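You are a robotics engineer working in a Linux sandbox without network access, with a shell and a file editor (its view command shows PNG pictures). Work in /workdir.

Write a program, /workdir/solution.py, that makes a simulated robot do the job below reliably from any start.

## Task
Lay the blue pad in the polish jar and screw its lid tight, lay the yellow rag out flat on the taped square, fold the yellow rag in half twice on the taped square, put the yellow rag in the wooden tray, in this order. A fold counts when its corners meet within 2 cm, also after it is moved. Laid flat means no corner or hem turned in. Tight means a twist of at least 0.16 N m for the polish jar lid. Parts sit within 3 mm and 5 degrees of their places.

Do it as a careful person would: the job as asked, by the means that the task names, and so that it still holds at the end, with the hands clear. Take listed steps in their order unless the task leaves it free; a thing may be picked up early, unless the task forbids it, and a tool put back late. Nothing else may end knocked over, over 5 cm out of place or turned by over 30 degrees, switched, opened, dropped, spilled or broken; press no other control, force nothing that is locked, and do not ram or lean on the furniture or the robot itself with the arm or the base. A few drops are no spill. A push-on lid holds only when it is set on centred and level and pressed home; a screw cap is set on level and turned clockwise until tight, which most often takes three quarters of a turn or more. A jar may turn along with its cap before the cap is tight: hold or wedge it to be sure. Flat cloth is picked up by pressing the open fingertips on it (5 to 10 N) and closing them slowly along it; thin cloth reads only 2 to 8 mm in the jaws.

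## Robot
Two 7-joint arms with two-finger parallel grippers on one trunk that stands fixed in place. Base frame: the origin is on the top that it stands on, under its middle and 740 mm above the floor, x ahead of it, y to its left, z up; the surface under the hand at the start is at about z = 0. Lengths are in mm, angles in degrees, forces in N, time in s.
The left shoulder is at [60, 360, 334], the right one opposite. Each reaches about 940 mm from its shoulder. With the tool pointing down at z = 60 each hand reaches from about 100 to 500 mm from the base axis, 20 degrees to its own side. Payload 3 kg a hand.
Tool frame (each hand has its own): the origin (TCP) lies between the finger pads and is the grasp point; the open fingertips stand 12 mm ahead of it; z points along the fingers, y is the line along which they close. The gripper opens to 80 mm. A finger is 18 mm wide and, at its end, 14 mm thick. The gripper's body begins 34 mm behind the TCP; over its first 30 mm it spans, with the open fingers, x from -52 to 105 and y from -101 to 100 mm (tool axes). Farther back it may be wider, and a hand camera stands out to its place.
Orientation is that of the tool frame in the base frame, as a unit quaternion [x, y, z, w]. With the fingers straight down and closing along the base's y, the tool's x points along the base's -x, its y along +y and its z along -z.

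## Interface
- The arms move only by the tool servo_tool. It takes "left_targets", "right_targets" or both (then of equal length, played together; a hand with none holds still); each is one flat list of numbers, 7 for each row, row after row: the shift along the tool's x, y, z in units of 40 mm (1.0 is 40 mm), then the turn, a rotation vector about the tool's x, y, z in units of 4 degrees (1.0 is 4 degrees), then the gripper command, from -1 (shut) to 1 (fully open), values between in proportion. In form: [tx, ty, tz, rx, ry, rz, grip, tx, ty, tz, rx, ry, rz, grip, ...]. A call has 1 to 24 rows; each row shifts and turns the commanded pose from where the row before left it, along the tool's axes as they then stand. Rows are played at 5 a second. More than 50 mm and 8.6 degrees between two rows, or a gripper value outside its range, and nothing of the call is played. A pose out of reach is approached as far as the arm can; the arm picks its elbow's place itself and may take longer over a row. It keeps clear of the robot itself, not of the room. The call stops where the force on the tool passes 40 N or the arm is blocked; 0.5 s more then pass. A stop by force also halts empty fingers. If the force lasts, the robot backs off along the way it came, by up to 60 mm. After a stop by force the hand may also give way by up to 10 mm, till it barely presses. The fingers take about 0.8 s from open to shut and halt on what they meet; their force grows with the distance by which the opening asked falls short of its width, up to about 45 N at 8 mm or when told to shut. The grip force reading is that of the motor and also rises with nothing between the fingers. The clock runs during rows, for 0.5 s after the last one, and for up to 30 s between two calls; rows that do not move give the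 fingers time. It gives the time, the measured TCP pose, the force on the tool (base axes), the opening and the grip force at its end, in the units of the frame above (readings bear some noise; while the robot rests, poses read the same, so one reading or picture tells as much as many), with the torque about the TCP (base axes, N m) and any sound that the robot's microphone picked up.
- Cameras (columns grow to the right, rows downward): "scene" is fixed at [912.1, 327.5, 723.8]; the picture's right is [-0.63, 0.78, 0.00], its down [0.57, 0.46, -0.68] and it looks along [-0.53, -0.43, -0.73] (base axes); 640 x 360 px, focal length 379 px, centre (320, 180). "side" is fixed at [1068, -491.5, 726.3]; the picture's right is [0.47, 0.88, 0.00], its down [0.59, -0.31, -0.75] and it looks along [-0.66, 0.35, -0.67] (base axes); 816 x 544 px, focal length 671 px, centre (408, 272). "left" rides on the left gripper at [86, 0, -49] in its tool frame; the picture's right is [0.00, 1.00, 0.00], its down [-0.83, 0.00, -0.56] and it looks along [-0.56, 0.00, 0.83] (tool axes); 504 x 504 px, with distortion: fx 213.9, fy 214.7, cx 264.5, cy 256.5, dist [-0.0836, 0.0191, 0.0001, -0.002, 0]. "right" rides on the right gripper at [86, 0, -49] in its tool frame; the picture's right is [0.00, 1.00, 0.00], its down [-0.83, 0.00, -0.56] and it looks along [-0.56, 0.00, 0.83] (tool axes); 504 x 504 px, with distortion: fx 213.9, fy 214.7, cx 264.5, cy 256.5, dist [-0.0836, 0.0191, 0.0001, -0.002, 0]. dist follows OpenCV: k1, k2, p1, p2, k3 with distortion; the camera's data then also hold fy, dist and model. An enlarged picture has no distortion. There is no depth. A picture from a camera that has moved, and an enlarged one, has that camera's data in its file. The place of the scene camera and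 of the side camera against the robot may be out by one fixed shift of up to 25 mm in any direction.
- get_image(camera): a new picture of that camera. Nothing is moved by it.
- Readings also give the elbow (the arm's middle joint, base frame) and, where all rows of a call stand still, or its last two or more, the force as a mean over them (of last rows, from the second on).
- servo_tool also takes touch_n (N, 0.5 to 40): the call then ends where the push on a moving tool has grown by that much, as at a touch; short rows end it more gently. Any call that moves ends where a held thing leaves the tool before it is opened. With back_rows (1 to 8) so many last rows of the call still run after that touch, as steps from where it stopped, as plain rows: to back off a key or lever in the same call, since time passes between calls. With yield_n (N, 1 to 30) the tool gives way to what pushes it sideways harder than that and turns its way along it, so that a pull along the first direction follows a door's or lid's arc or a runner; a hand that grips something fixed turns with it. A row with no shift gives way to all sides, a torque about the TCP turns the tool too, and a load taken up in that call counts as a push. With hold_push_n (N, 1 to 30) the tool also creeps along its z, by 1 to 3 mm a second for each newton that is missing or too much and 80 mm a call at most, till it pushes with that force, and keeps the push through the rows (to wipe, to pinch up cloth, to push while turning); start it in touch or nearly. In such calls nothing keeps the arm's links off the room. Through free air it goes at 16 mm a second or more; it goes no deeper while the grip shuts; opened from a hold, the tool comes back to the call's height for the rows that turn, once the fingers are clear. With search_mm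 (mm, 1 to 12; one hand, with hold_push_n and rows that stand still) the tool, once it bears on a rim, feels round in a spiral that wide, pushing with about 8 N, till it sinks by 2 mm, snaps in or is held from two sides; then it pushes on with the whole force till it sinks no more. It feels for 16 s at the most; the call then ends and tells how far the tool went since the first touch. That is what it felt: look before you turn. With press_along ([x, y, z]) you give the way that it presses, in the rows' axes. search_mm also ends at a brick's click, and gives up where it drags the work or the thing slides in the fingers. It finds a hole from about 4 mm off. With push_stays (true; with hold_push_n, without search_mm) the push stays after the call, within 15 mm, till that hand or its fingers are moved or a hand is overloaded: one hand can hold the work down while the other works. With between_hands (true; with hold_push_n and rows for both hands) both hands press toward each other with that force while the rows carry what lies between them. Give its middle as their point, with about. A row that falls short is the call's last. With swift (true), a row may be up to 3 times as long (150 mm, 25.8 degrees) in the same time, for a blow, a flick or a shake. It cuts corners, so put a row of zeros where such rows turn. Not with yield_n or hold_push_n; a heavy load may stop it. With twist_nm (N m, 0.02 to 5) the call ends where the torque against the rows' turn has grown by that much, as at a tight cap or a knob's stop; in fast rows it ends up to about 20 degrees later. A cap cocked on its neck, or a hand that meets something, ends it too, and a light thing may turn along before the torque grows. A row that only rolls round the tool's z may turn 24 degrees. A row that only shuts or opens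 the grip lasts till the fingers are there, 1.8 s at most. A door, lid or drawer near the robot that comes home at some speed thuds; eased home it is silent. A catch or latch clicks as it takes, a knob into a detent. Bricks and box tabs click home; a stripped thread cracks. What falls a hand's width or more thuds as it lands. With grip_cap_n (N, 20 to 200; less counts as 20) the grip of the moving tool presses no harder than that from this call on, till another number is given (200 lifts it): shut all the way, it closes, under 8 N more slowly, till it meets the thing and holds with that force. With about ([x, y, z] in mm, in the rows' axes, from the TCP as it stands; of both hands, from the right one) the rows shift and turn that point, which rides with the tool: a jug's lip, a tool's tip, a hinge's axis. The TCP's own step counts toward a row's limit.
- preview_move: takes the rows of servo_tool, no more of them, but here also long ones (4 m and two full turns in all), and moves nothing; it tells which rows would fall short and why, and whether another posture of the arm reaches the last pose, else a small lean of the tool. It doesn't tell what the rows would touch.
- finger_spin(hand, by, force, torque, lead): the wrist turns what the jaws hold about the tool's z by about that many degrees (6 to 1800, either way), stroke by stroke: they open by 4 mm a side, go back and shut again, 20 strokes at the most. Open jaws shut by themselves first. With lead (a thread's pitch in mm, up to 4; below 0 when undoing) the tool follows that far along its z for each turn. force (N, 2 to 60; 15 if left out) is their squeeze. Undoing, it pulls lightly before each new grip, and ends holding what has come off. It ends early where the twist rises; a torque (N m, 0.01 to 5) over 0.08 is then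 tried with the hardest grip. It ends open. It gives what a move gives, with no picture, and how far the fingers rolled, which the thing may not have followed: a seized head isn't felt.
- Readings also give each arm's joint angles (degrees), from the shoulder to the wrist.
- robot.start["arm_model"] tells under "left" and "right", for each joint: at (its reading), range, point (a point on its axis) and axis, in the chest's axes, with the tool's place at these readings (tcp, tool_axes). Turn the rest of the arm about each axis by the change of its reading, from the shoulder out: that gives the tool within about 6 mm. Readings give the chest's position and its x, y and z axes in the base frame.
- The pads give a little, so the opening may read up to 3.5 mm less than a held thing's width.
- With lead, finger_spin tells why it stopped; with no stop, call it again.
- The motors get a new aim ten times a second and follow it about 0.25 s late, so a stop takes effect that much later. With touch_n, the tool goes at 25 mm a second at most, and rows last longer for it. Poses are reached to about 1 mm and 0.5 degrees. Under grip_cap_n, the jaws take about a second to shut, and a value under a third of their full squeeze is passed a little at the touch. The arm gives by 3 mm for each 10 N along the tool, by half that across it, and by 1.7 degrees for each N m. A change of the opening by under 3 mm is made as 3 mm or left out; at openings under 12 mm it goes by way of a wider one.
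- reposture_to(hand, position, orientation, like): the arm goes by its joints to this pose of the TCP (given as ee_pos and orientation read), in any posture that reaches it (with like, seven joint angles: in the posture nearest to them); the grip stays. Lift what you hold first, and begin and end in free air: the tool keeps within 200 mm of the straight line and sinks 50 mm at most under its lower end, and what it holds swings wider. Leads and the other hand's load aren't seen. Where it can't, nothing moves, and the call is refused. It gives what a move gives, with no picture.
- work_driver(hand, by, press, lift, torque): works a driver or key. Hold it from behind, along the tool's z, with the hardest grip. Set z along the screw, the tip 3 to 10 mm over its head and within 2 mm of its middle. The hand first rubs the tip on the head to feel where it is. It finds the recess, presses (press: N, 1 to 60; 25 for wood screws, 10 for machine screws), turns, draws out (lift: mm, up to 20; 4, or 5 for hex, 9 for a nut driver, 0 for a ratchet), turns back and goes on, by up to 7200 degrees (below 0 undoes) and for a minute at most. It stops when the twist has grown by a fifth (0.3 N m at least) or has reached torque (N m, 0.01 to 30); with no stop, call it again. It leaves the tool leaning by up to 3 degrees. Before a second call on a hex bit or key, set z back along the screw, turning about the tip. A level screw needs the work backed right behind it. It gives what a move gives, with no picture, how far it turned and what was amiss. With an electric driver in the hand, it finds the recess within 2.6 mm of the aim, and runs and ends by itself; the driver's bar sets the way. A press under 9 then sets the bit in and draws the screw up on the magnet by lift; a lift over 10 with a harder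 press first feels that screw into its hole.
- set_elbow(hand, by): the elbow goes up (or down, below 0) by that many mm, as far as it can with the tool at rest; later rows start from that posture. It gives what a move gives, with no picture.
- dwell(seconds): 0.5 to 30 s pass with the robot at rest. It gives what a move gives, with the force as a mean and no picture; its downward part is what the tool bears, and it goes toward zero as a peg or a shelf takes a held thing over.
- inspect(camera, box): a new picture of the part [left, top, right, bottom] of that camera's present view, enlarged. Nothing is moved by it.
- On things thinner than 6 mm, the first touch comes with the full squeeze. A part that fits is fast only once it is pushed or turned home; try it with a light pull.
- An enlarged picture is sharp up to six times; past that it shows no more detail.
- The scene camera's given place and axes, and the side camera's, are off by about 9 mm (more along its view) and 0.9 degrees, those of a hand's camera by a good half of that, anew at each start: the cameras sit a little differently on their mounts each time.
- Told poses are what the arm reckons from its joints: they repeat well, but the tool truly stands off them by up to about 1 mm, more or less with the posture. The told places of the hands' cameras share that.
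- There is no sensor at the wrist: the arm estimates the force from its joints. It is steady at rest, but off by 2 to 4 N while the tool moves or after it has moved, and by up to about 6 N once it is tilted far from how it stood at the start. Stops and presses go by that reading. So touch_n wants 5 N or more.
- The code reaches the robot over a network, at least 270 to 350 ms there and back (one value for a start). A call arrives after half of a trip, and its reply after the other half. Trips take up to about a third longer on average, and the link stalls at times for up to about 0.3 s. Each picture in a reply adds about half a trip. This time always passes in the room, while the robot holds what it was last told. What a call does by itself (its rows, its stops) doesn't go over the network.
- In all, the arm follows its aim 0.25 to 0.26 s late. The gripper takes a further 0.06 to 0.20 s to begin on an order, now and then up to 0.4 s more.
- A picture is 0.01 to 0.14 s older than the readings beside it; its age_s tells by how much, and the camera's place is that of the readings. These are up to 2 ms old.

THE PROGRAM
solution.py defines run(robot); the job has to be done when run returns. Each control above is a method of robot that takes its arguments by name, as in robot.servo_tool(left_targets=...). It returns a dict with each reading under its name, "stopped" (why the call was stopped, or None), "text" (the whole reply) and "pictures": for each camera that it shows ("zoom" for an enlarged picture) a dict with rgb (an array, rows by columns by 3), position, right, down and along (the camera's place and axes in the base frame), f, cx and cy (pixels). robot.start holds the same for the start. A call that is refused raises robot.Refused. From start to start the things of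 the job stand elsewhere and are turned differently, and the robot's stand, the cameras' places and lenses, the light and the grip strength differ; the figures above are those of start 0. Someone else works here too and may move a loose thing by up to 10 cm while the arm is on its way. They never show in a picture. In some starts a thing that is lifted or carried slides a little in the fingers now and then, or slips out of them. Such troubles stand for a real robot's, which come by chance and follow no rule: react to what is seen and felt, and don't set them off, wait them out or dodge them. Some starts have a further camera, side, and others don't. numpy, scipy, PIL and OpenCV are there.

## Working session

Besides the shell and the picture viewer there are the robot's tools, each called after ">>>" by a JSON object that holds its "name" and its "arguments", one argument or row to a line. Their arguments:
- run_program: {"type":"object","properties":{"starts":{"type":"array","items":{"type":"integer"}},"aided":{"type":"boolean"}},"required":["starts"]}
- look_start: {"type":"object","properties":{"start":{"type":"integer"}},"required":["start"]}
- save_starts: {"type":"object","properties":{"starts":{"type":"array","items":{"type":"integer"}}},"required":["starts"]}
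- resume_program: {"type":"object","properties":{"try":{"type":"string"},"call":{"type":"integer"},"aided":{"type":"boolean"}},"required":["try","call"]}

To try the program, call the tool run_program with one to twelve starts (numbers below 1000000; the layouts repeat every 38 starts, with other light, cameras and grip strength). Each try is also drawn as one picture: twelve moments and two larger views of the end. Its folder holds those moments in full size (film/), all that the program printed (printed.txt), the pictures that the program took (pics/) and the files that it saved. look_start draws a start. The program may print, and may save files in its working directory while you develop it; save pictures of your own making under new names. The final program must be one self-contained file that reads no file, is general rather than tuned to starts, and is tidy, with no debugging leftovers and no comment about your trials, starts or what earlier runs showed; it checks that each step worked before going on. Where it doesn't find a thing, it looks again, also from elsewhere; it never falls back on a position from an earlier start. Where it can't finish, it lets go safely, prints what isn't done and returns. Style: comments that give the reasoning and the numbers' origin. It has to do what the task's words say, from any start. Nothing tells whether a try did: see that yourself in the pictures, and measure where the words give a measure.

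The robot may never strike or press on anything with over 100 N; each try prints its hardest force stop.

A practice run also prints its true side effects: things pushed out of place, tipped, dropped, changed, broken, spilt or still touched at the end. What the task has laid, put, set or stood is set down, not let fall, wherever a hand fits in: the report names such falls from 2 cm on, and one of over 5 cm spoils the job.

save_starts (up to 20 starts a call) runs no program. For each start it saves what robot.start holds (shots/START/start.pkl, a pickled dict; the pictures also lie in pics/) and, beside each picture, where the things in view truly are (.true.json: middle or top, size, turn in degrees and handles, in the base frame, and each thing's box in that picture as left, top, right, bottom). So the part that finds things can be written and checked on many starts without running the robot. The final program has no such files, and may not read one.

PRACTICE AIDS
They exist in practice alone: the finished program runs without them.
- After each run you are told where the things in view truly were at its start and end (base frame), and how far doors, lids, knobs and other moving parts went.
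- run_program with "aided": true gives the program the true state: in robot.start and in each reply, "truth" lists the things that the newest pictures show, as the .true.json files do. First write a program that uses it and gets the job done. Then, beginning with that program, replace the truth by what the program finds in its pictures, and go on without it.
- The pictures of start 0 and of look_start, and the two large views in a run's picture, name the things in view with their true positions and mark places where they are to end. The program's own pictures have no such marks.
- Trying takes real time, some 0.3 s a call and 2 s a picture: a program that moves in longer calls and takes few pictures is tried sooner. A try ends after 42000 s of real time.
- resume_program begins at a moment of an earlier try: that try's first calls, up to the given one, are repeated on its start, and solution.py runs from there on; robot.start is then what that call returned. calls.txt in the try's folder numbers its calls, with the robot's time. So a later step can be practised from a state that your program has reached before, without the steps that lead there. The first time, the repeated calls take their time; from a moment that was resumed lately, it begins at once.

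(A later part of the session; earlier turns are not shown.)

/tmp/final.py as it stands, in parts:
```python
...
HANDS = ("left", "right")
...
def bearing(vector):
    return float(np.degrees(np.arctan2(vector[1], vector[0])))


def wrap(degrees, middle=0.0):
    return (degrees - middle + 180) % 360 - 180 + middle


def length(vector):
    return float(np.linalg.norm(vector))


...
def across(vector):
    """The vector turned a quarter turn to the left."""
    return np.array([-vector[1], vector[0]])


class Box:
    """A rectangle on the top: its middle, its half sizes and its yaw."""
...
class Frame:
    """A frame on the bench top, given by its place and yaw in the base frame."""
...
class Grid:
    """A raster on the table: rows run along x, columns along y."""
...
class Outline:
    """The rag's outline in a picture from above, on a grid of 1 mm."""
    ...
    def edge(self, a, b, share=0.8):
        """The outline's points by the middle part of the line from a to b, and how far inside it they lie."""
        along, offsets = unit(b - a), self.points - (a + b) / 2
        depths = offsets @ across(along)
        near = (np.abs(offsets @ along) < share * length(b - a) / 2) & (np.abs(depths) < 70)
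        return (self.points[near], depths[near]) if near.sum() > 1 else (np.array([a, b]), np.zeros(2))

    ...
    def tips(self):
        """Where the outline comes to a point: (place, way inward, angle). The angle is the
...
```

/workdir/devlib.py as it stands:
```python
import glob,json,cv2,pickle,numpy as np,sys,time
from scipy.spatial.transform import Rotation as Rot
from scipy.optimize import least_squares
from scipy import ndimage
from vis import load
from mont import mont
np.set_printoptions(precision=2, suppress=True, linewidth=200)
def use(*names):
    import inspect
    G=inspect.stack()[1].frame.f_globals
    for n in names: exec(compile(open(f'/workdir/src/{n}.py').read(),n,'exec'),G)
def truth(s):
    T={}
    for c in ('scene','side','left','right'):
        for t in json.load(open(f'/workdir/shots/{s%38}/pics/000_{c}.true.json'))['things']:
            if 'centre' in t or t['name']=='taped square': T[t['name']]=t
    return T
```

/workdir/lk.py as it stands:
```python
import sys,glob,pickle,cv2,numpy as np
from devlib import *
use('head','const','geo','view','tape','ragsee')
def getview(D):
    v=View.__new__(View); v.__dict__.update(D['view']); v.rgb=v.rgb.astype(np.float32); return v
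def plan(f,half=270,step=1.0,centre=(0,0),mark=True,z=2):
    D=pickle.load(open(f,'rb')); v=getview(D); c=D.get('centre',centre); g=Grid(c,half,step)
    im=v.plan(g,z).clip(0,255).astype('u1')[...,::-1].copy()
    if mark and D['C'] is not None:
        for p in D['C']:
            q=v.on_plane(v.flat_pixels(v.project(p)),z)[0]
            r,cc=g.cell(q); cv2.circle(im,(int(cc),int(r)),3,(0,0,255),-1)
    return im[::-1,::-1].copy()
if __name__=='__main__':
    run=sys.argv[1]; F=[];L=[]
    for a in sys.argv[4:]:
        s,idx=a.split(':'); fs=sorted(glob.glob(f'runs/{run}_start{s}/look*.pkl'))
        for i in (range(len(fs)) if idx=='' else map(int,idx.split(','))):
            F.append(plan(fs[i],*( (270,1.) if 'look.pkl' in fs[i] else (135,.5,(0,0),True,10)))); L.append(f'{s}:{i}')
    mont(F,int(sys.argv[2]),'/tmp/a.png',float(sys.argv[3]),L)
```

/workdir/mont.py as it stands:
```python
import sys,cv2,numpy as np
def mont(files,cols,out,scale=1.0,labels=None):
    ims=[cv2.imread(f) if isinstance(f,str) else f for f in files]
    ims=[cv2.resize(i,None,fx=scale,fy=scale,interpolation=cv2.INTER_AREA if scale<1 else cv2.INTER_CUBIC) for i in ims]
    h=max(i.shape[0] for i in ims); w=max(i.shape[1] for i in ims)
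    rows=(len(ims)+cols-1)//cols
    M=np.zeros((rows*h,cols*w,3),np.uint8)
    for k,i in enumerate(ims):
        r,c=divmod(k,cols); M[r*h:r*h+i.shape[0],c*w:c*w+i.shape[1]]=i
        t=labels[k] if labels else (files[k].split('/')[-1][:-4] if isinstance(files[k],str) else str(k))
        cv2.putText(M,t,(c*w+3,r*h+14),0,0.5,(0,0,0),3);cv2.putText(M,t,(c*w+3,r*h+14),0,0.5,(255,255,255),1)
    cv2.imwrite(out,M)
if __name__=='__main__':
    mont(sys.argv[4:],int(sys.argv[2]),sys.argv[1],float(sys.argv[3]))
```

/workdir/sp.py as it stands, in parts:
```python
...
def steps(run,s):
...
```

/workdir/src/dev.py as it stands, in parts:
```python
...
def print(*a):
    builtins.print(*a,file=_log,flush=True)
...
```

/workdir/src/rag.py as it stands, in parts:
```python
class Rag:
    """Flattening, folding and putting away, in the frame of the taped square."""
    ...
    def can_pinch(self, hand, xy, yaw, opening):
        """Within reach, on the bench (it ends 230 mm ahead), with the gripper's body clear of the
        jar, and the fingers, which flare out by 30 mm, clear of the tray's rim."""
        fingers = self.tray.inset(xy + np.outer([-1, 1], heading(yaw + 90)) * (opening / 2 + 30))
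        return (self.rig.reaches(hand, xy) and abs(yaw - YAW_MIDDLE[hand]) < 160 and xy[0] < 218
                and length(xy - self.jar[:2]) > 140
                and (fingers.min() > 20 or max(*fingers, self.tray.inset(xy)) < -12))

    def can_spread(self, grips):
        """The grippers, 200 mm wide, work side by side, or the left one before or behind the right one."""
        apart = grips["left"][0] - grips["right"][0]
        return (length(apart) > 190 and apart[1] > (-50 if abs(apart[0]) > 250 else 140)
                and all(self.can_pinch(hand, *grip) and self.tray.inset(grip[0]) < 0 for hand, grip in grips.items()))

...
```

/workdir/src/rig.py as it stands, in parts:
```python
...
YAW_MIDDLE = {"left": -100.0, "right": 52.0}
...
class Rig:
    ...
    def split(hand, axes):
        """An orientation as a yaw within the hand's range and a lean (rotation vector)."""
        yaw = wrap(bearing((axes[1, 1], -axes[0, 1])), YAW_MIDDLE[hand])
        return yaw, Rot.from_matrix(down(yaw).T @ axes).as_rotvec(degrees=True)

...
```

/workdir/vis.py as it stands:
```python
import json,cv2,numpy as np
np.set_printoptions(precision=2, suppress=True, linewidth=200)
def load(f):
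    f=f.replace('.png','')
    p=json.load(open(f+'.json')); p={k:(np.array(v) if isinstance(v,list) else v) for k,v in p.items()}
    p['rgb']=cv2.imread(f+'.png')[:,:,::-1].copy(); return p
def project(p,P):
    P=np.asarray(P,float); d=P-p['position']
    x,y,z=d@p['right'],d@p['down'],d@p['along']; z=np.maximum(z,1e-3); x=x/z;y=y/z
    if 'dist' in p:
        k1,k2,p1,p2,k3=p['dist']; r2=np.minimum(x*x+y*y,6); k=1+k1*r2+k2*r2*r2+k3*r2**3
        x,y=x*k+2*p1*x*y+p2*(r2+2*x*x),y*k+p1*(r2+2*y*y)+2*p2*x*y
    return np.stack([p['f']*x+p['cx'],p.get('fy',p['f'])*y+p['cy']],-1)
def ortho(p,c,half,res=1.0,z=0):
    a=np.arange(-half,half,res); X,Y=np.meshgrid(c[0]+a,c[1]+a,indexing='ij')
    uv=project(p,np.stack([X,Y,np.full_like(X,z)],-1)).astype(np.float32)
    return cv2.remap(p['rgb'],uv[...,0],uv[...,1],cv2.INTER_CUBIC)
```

View /tmp/a.png

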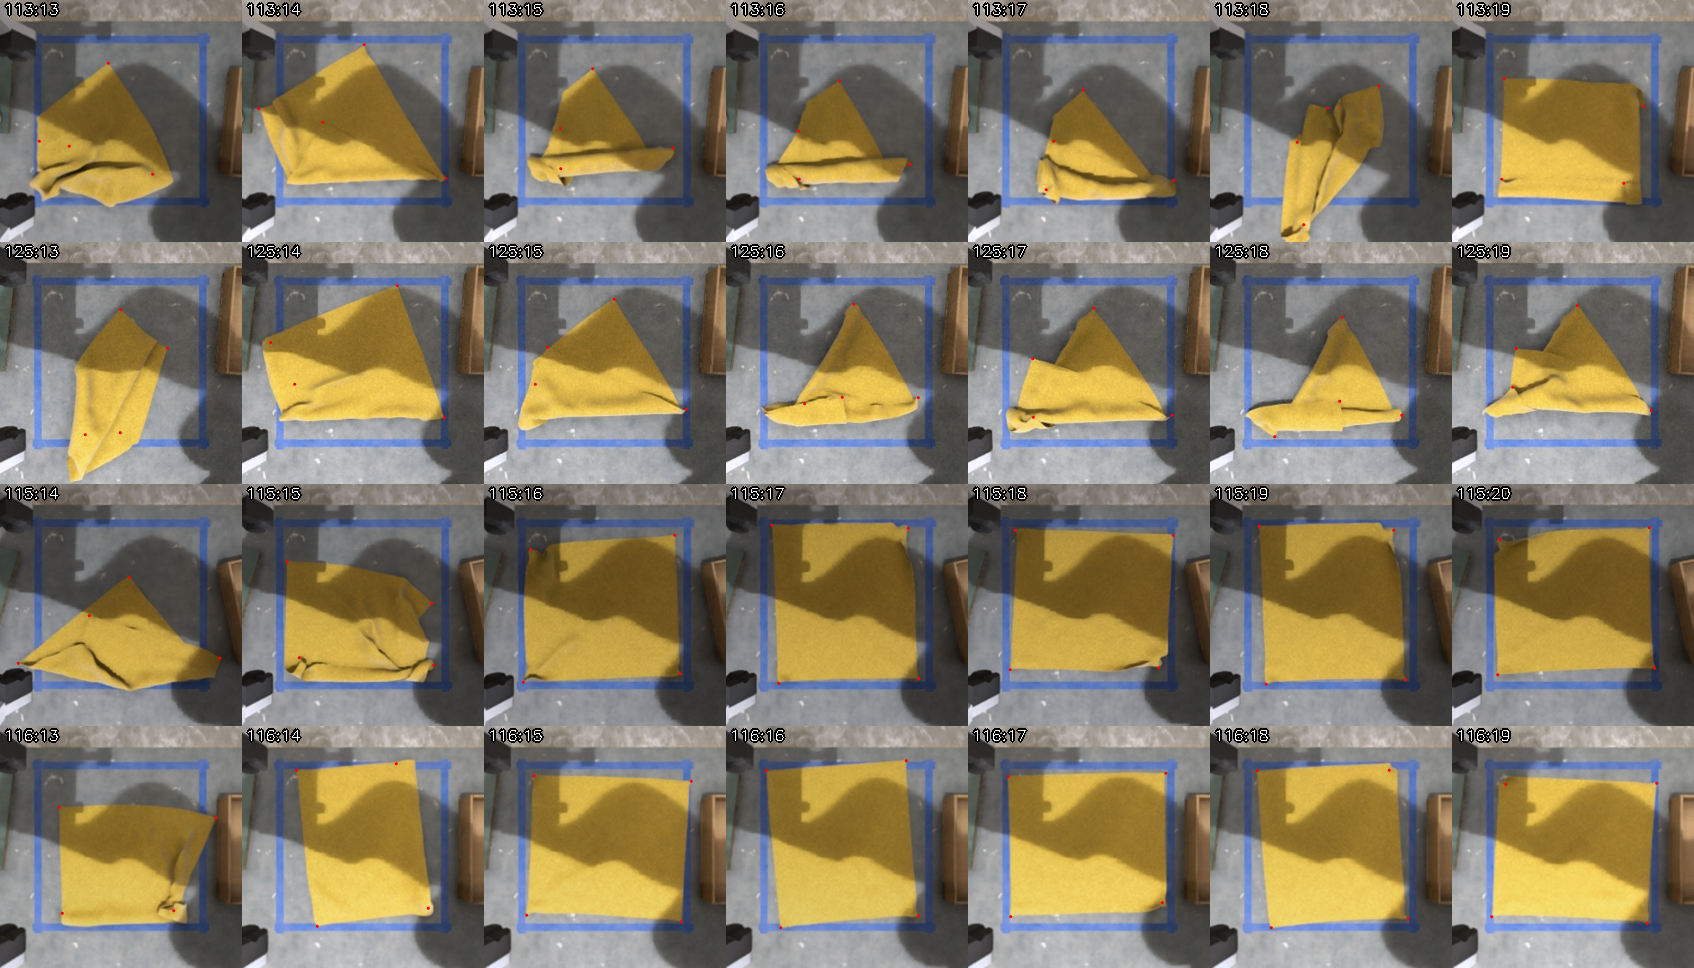

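```bash
cd /workdir; grep -n -E "inspect|get_image" runs/048_start114/calls.txt | sed -n 22,32p; python - <<'EOF'
import re,cv2,glob
from devlib import *
def pics(run,t0,t1):
    out=[]
    for l in open(f'runs/{run}/calls.txt'):
        n,t,_,k=l.split()[:4]
        if t0<=float(t)<=t1: out+=glob.glob(f'runs/{run}/pics/{int(n):03d}_*.png')
    return out
fs=pics('048_start114',86,148)+pics('048_start123',84,112)[-3:]
print(fs); mont([cv2.resize(cv2.imread(f),(330,330)) for f in fs],5,'/tmp/a.png',1.0,[f[14:17]+f[-13:-4] for f in fs])
EOF
for s in 113 118 119 123; do awk '/JAR DONE/{exit} /lid|set on|search|stroke|LID|cut/' runs/048_start$s/log.txt | cut -c1-110 | head -9; echo; done
```

```text
52:52 78.7 s inspect
54:54 82.5 s inspect
56:56 84.8 s inspect
58:58 87.2 s inspect
60:60 89.5 s inspect
62:62 92.5 s inspect
69:69 103.8 s inspect
80:80 148.1 s get_image
84:84 153.7 s inspect
86:86 156.0 s inspect
88:88 158.3 s inspect
['runs/048_start114/pics/057_zoom.png', 'runs/048_start114/pics/059_zoom.png', 'runs/048_start114/pics/062_zoom.png', 'runs/048_start114/pics/064_zoom.png', 'runs/048_start114/pics/067_zoom.png', 'runs/048_start114/pics/069_zoom.png', 'runs/048_start114/pics/071_zoom.png', 'runs/048_start114/pics/074_zoom.png', 'runs/048_start114/pics/076_zoom.png', 'runs/048_start123/pics/064_zoom.png', 'runs/048_start123/pics/067_zoom.png', 'runs/048_start123/pics/070_zoom.png']
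SAW t125 lid [185.7,293.4,26.0] t2 fit 0.43 err [-0.8,-0.8,0.0] t0
   last look lid 0.50 of 0.43
  set on 13.2 t144 [6.5,302.0,77.0] F[-3,3,7] M0.09 w52.8 g29 
  searched t162 [8.6,302.6,72.5] F[-2,2,8] M0.05 w52.8 g29 
  stroke t168 [9.4,301.6,68.5] F[-2,2,18] M0.10 w52.5 g29 
  stroke t186 [9.5,301.5,67.0] F[-1,0,10] M-0.05 w52.5 g30 
  tightened t202 [11.1,299.9,78.5] F[0,1,31] M-0.08 w24.0 g0 jar[12,301,37] y127 t0 pad[0,-1,16] y-95 t0 lid[0
SAW t215 lid [7.1,303.8,66.1] t2 fit 0.43 err [-1.2,0.3,-0.9] t0
  LID height 2.3 tilt 2.4

SAW t199 lid [134.0,352.3,22.7] t15 fit 0.51 err [-0.0,-1.6,0.9] t17
   last look lid 0.53 of 0.51
  set on 10.4 t216 [-52.8,330.5,75.2] F[1,0,1] M-0.02 w53.0 g20 
  stroke t224 [-51.3,329.5,68.1] F[0,0,19] M0.09 w52.9 g20 
  stroke t238 [-51.1,330.5,67.2] F[1,0,11] M0.09 w52.4 g20 
  tightened t254 [-50.4,329.0,78.7] F[0,0,30] M0.15 w24.2 g0 jar[-49,331,37] y127 t0 pad[0,1,16] y-89 t0 lid[0
SAW t267 lid [-51.2,333.2,67.2] t3 fit 0.52 err [-0.2,0.8,0.2] t0
  LID height 2.3 tilt 2.5

SAW t125 lid [171.8,299.5,22.9] t18 fit 0.36 err [-0.0,0.3,1.3] t19
   last look lid 0.10 of 0.36
SAW t152 lid [176.3,285.5,22.2] t56 fit 0.21 err [-29.5,-17.8,5.3] t14
SAW t168 lid [201.0,303.6,20.8] t11 fit 0.43 err [-0.4,-0.5,0.9] t14
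   last look lid 0.43 of 0.43
  set on 10.8 t193 [-20.7,319.5,75.7] F[0,0,3] M-0.13 w52.8 g31 
  stroke t199 [-19.1,318.6,68.6] F[1,0,19] M-0.03 w52.8 g31 
  stroke t215 [-19.7,319.0,67.1] F[-1,0,12] M-0.20 w52.2 g30 
  tightened t232 [-17.8,318.2,78.4] F[-2,2,32] M0.06 w24.6 g0 jar[-18,318,37] y125 t0 pad[-2,0,16] y-108 t0 li

SAW t129 lid [137.7,252.8,27.0] t2 fit 0.36 err [0.4,0.9,1.0] t0
   last look lid 0.54 of 0.36
  set on 10.3 t146 [3.4,324.1,74.7] F[0,0,2] M0.33 w51.9 g42 
  stroke t152 [4.8,323.3,70.4] F[0,3,21] M0.10 w51.9 g41 
  stroke t167 [4.0,323.2,67.1] F[-1,0,12] M0.01 w52.7 g41 
  tightened t183 [5.5,321.8,78.6] F[0,1,31] M0.17 w24.0 g0 jar[6,322,37] y117 t0 pad[-2,2,16] y-115 t0 lid[0,1
SAW t196 lid [3.4,325.0,67.5] t1 fit 0.50 err [-0.0,0.3,0.5] t0
  LID height 3.1 tilt 1.2
```

View /tmp/a.png

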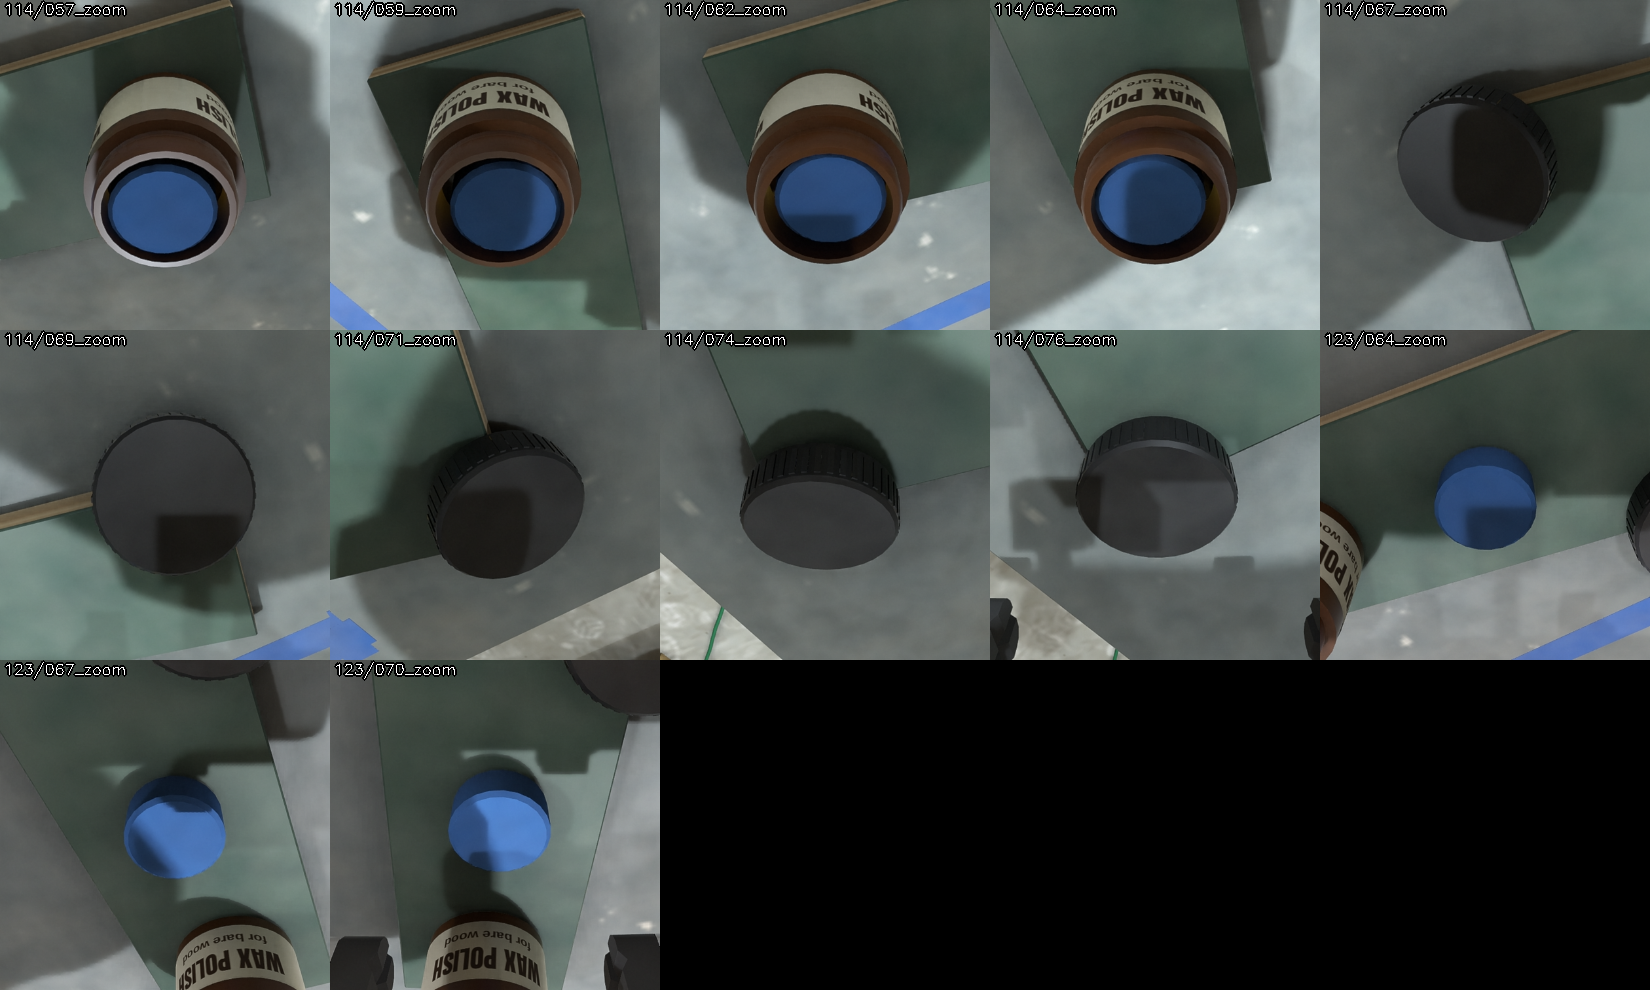

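```bash
cd /workdir; ls runs/048_start114/pics | grep png | sed -n 24,34p | tr '\n' ' '; sed -n 69,80p runs/048_start114/calls.txt | tr '\n' ';'; python - <<'EOF'
import cv2,glob
from devlib import *
a=sorted(glob.glob('runs/048_start114/pics/*.png')); i=[k for k,f in enumerate(a) if '076_' in f][0]
fs=a[i+1:i+5]
mont([cv2.resize(cv2.imread(f),(380,380)) for f in fs],4,'/tmp/a.png',1.0,[f[-13:-4] for f in fs])
EOF
grep -h -A1 -E "set on 1[2-9]" runs/042_start*/log.txt runs/048_start11[23]/log.txt runs/048_start11[5-9]/log.txt runs/048_start12*/log.txt | grep -v "^--" | cut -c1-90
```

```text
059_zoom.png 062_zoom.png 064_zoom.png 067_zoom.png 069_zoom.png 071_zoom.png 074_zoom.png 076_zoom.png 085_zoom.png 099_left.png 104_zoom.png 69 103.8 s inspect;70 107.3 s servo_tool;71 124.3 s servo_tool;72 130.5 s servo_tool;73 133.6 s servo_tool;74 137.2 s servo_tool;75 139.3 s servo_tool;76 141.5 s servo_tool;77 143.6 s servo_tool;78 145.2 s servo_tool;79 147.8 s servo_tool;80 148.1 s get_image;  set on 13.3 t102 [-21.9,288.2,76.0] F[-2,-1,9] M0.17 w52.8 g23 
  searched t119 [-18.7,294.1,72.3] F[-3,1,10] M-0.02 w52.8 g23 
  set on 12.9 t101 [-25.9,320.4,78.7] F[-2,2,8] M0.32 w52.7 g35 
    cut 104 stopped in row 3 (left hand): it sank and bears again, or is held from two sid
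  set on 14.5 t106 [-11.1,292.9,79.0] F[-2,-1,8] M0.07 w52.1 g35 
    cut 112 stopped in row 3 (left hand): it sank and bears again, or is held from two sid
  set on 14.2 t110 [-29.4,308.9,77.0] F[-1,0,15] M-0.10 w52.4 g30 
    cut 117 stopped in row 3 (left hand): it sank and bears again, or is held from two sid
  set on 13.2 t144 [6.5,302.0,77.0] F[-3,3,7] M0.09 w52.8 g29 
  searched t162 [8.6,302.6,72.5] F[-2,2,8] M0.05 w52.8 g29 
```

View /tmp/a.png

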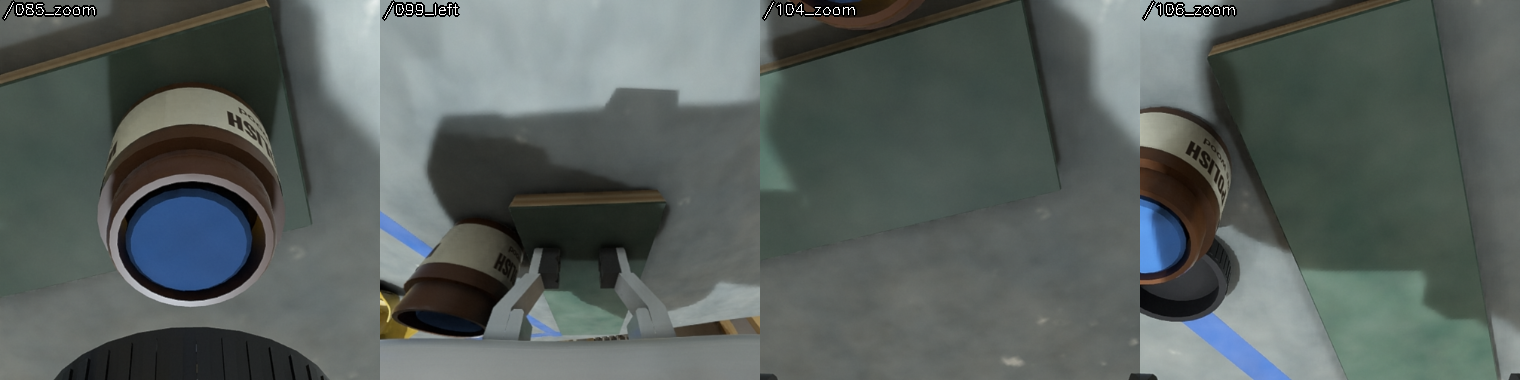

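```bash
cd /workdir; python - <<'EOF'
import glob,re,json,numpy as np
R=[]
for d in sorted(glob.glob('runs/03[3-9]_start*')+glob.glob('runs/04[0128]_start*')):
    try: L=open(d+'/log.txt').read().split('\n')
    except: continue
    for i,l in enumerate(L):
        m=re.match(r'SEEN t\d+ (\S+) s(\d+) A(\d+).*Q .*max (\d+)',l)
        if m and int(m[3])>25:
            s=json.loads(m[1]); prev=' '.join(L[max(i-3,0):i]); nxt=' '.join(L[i+1:i+3])
            where='tray' if 'scoop' in prev or 'TRAY' in nxt else 'sq' if ' G ' in prev else None
            ln=re.search(r'line ([\d.]+)',nxt)
            if where: R.append((where,int(m[4]),max(abs(s[0]-s[2]),abs(s[1]-s[3])),int(m[2]),ln[1] if ln else '-',(re.search(r'misfit ([\d.]+)',nxt) or [0,'-'])[1]))
for w in ('tray','sq'): print(w,' '.join('Q%d:k%d,s%d,l%s,m%s'%r[1:] for r in sorted(R) if r[0]==w))
import sp,collections
c=collections.Counter()
for d in sorted(glob.glob('runs/03[3-9]_start*')+glob.glob('runs/04[0128]_start*')):
    run,s=d[5:8],int(d.split('start')[1]); sq=np.array([430 if s%38 in(11,12,33) else 480,-190 if s%38 in (9,32,37) else -140])
    try: S=sp.steps(run,s)
    except Exception: continue
    for k in S:
        T=' | '.join(k['lines']); g=re.search(r'grips (\[-?\d\S+) (\S+)',T)
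        if g:
            r=np.hypot(*(sq+json.loads(g[1])[:2]-[60,-360]))
            if r<330: c[int(r//15*15),'arm' if 'other arm' in T else 'ok']+=1
print(sorted(c.items()))
EOF
```

```text
tray Q8:k4,s3,l0.006,m5.5 Q9:k4,s9,l0.005,m9.5 Q11:k1,s3,l0.005,m4.0 Q11:k1,s3,l0.006,m5.4 Q12:k6,s2,l0.006,m6.0 Q13:k2,s2,l0.005,m4.1 Q13:k2,s2,l0.005,m5.9 Q13:k4,s2,l0.005,m5.6 Q17:k2,s2,l0.007,m3.9 Q18:k8,s6,l0.061,m- Q19:k13,s5,l0.034,m7.0 Q19:k19,s9,l-,m11.9 Q28:k17,s5,l0.013,m9.5 Q29:k16,s7,l0.073,m9.6 Q38:k21,s16,l-,m17.8 Q43:k25,s18,l-,m21.4 Q43:k31,s22,l-,m26.6 Q52:k25,s17,l-,m20.1
sq Q11:k2,s2,l-,m- Q11:k4,s2,l0.007,m- Q12:k4,s2,l0.004,m- Q13:k1,s3,l0.008,m- Q13:k1,s4,l0.005,m- Q13:k3,s2,l0.005,m- Q13:k4,s3,l-,m- Q13:k7,s5,l0.006,m- Q14:k3,s2,l-,m- Q14:k3,s2,l0.005,m- Q14:k3,s3,l-,m- Q14:k5,s2,l-,m- Q14:k6,s5,l-,m- Q15:k1,s3,l0.004,m- Q15:k1,s3,l0.005,m- Q15:k4,s2,l0.005,m- Q15:k4,s2,l0.006,m- Q16:k1,s2,l-,m- Q16:k10,s6,l0.004,m- Q17:k2,s3,l-,m- Q17:k3,s3,l0.005,m- Q17:k4,s3,l0.004,m- Q18:k3,s3,l-,m- Q18:k5,s2,l-,m- Q18:k5,s3,l0.004,m- Q20:k7,s3,l0.004,m- Q21:k1,s3,l0.004,m- Q23:k2,s3,l0.004,m- Q23:k5,s6,l-,m-
[((165, 'arm'), 2), ((195, 'arm'), 2), ((210, 'arm'), 13), ((225, 'arm'), 3), ((225, 'ok'), 3), ((240, 'arm'), 3), ((240, 'ok'), 15), ((255, 'arm'), 2), ((255, 'ok'), 40), ((270, 'arm'), 2), ((270, 'ok'), 17), ((285, 'ok'), 7), ((300, 'ok'), 8), ((315, 'arm'), 5), ((315, 'ok'), 11)]
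```

```bash
cd /workdir; cat > t_pair2.py <<'EOF'
import glob,sys,itertools
from lk import *
use('rig','rag')
class G(Rig):
    def __init__(s,sq): s.frame=Frame(sq,0)
for a in sys.argv[2:]:
    s,idx=a.split(':'); n=int(s)%38; r=Rag(G((430 if n in(11,12,33) else 480,-190 if n in (9,32,37) else -140)),None,np.array([0,320,60.])); r.tray=Box((20,-355),120,0)
    for i in idx.split(','):
        D=pickle.load(open(f'runs/{sys.argv[1]}_start{s}/look{i}_look.pkl','rb')); o=Outline(getview(D),Grid((0,0),330)); T=o.tips()
        print(s,i,[(np.round(t.place).astype(int).tolist(),int(t.angle),int(np.linalg.norm(D['C'][:,:2]-t.place,axis=1).min())) for t in T])
        for (i,l),(j,q) in itertools.permutations(enumerate(T),2):
            g={hand:(tip.place+12*tip.inward,wrap(bearing(tip.inward),YAW_MIDDLE[hand]),58) for hand,tip in zip(HANDS,(l,q))}
            ap=l.place-q.place
            if length(ap)>250 and (ap[1]>-50): print('   ',i,j,'len %d bent %d'%(length(ap),np.abs(o.edge(l.place,q.place)[1]).max()),'over',(o.centre-l.place)@across(ap)>0,'can',r.can_spread(g),[r.can_pinch(h,*x) for h,x in g.items()],ap.round())
EOF
python t_pair2.py 048 113:14,15 125:15,16,17 2>&1 | sed 's/np.True_/T/g; s/np.False_/F/g'
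```

```text
113 14 [([-140, -196], 73, 3), ([177, -4], 93, 1), ([29, 244], 97, 2), ([-150, 178], 113, 167)]
    1 0 len 370 bent 69 over True can False [False, T] [317. 192.]
    2 0 len 471 bent 69 over False can False [False, T] [169. 440.]
    2 1 len 288 bent 6 over True can False [False, T] [-148.  248.]
    3 0 len 374 bent 69 over False can True [T, T] [-10. 374.]
    3 1 len 374 bent 69 over True can True [T, T] [-327.  182.]
113 15 [([-74, -166], 80, 10), ([-93, 182], 99, 79), ([121, 27], 101, 4), ([-155, 93], 103, 41), ([-140, 162], 142, 61), ([67, 99], 147, 85)]
    1 0 len 348 bent 69 over False can True [T, T] [-19. 348.]
    1 2 len 264 bent 26 over True can True [T, T] [-214.  155.]
    2 0 len 274 bent 42 over True can True [T, T] [195. 193.]
    3 0 len 271 bent 69 over False can True [T, T] [-81. 259.]
    3 2 len 283 bent 69 over True can True [T, T] [-276.   66.]
    4 0 len 334 bent 69 over False can True [T, T] [-66. 328.]
    4 2 len 293 bent 69 over True can False [T, T] [-261.  135.]
    5 0 len 300 bent 69 over True can True [T, T] [141. 265.]
125 15 [([-118, -183], 84, 11), ([152, -21], 96, 1), ([-153, 204], 110, 108), ([3, 170], 139, 47)]
    1 0 len 314 bent 68 over True can False [T, False] [270. 162.]
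    2 0 len 388 bent 14 over False can False [T, False] [-35. 387.]
    2 1 len 379 bent 69 over True can True [T, T] [-305.  225.]
    3 0 len 373 bent 69 over False can False [T, False] [121. 353.]
125 16 [([-111, 198], 84, 100), ([138, -25], 95, 8), ([-92, -171], 116, 11)]
    0 1 len 334 bent 46 over True can True [T, T] [-249.  223.]
    0 2 len 369 bent 69 over False can True [T, T] [-19. 369.]
    1 2 len 272 bent 69 over True can False [T, T] [230. 146.]
125 17 [([-135, -184], 87, 16), ([127, -14], 88, 3), ([11, 132], 103, 2), ([-164, 187], 108, 76), ([-119, 193], 118, 67), ([99, 25], 142, 48)]
    1 0 len 312 bent 69 over True can False [T, False] [262. 170.]
    2 0 len 348 bent 69 over True can False [T, False] [146. 316.]
    3 0 len 372 bent 10 over False can False [T, False] [-29. 371.]
    3 1 len 353 bent 69 over True can True [T, T] [-291.  201.]
    3 5 len 308 bent 69 over True can False [T, False] [-263.  162.]
    4 0 len 377 bent 43 over False can False [T, False] [ 16. 377.]
    4 1 len 321 bent 37 over True can True [T, T] [-246.  207.]
    4 5 len 275 bent 31 over True can False [T, False] [-218.  168.]
    5 0 len 313 bent 69 over True can False [T, False] [234. 209.]
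```

```bash
cd /workdir && ls && wc -l src/*.py && cat b.sh final.py
```

```text
b.sh
build.sh
bx.sh
cams.py
cl.py
cl2.sh
devlib.py
final.py
lg.sh
lk.py
lv.py
mk_looks.py
mk_set.py
mock.py
mont.py
old
pics
pm.py
runs
shots
solution.py
sp.py
src
start0
strip.py
summ.py
t_cal.py
t_close.py
t_fit.py
t_fold.py
t_grip.py
t_h.py
t_jar.py
t_line.py
t_mid.py
t_out.py
t_pair.py
t_pair2.py
t_rag.py
t_side.py
vis.py
zm.sh
    11 src/const.py
    76 src/core0.py
    19 src/dev.py
    52 src/dev2.py
    19 src/dev3.py
    23 src/dev4.py
    22 src/e1.py
    54 src/e10.py
    43 src/e12.py
    28 src/e13.py
    57 src/e14.py
    37 src/e15.py
    44 src/e16.py
    59 src/e17.py
    34 src/e18.py
    22 src/e19.py
    18 src/e2.py
    32 src/e3.py
    16 src/e4.py
    52 src/e5.py
    49 src/e6.py
    90 src/e7.py
    14 src/e7a.py
    16 src/e8.py
    89 src/e9.py
    57 src/eyes.py
    74 src/geo.py
    18 src/head.py
    44 src/m10.py
    82 src/m11.py
    46 src/m12.py
    34 src/m13.py
    26 src/m14.py
    21 src/m15.py
    22 src/m16.py
    25 src/m17.py
     8 src/m18.py
    10 src/m19.py
     8 src/m20.py
    10 src/m21.py
    12 src/m22.py
     8 src/m23.py
     9 src/m24.py
    10 src/m25.py
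    17 src/m26.py
    31 src/m27.py
    52 src/m28.py
    16 src/m29.py
    17 src/m30.py
    26 src/m31.py
    15 src/m32.py
     1 src/m33.py
    14 src/m34.py
    30 src/m35.py
    16 src/main.py
   243 src/polish.py
   402 src/rag.py
   117 src/ragsee.py
   182 src/rig.py
   122 src/round.py
   112 src/tape.py
    67 src/view.py
    14 src/x.py
  2994 total
#!/bin/bash
# b.sh part... : dev build with the common parts
cd /workdir; F=""; for n in head const geo view tape rig eyes round polish ragsee rag dev dev2 dev3 main dev4 "$@"; do F="$F src/$n.py"; done; cat $F > solution.py; python mock.py ${M:-0}; tail -${T:-3} /tmp/mock_start${M:-0}/log.txt | cut -c1-170
# builds the final solution.py (or the file named) without the development lines
import re,sys
out=[]
for n in 'head const geo view tape rig eyes round polish ragsee rag main'.split():
    lines=[l for l in open(f'/workdir/src/{n}.py').read().split('\n') if not l.rstrip().endswith('#dev')]
    out.append('\n'.join(lines).strip('\n'))
text=out[0]+'\n\n'+'\n\n\n'.join(out[1:])+'\n'
open(sys.argv[1] if len(sys.argv)>1 else '/workdir/solution.py','w').write(text)
compile(text,'solution.py','exec')
print(len(text.split('\n')),'lines; longest',max(map(len,text.split('\n'))),'; leftovers',re.findall(r'VAR|#dev|lst\(|truth',text))
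```

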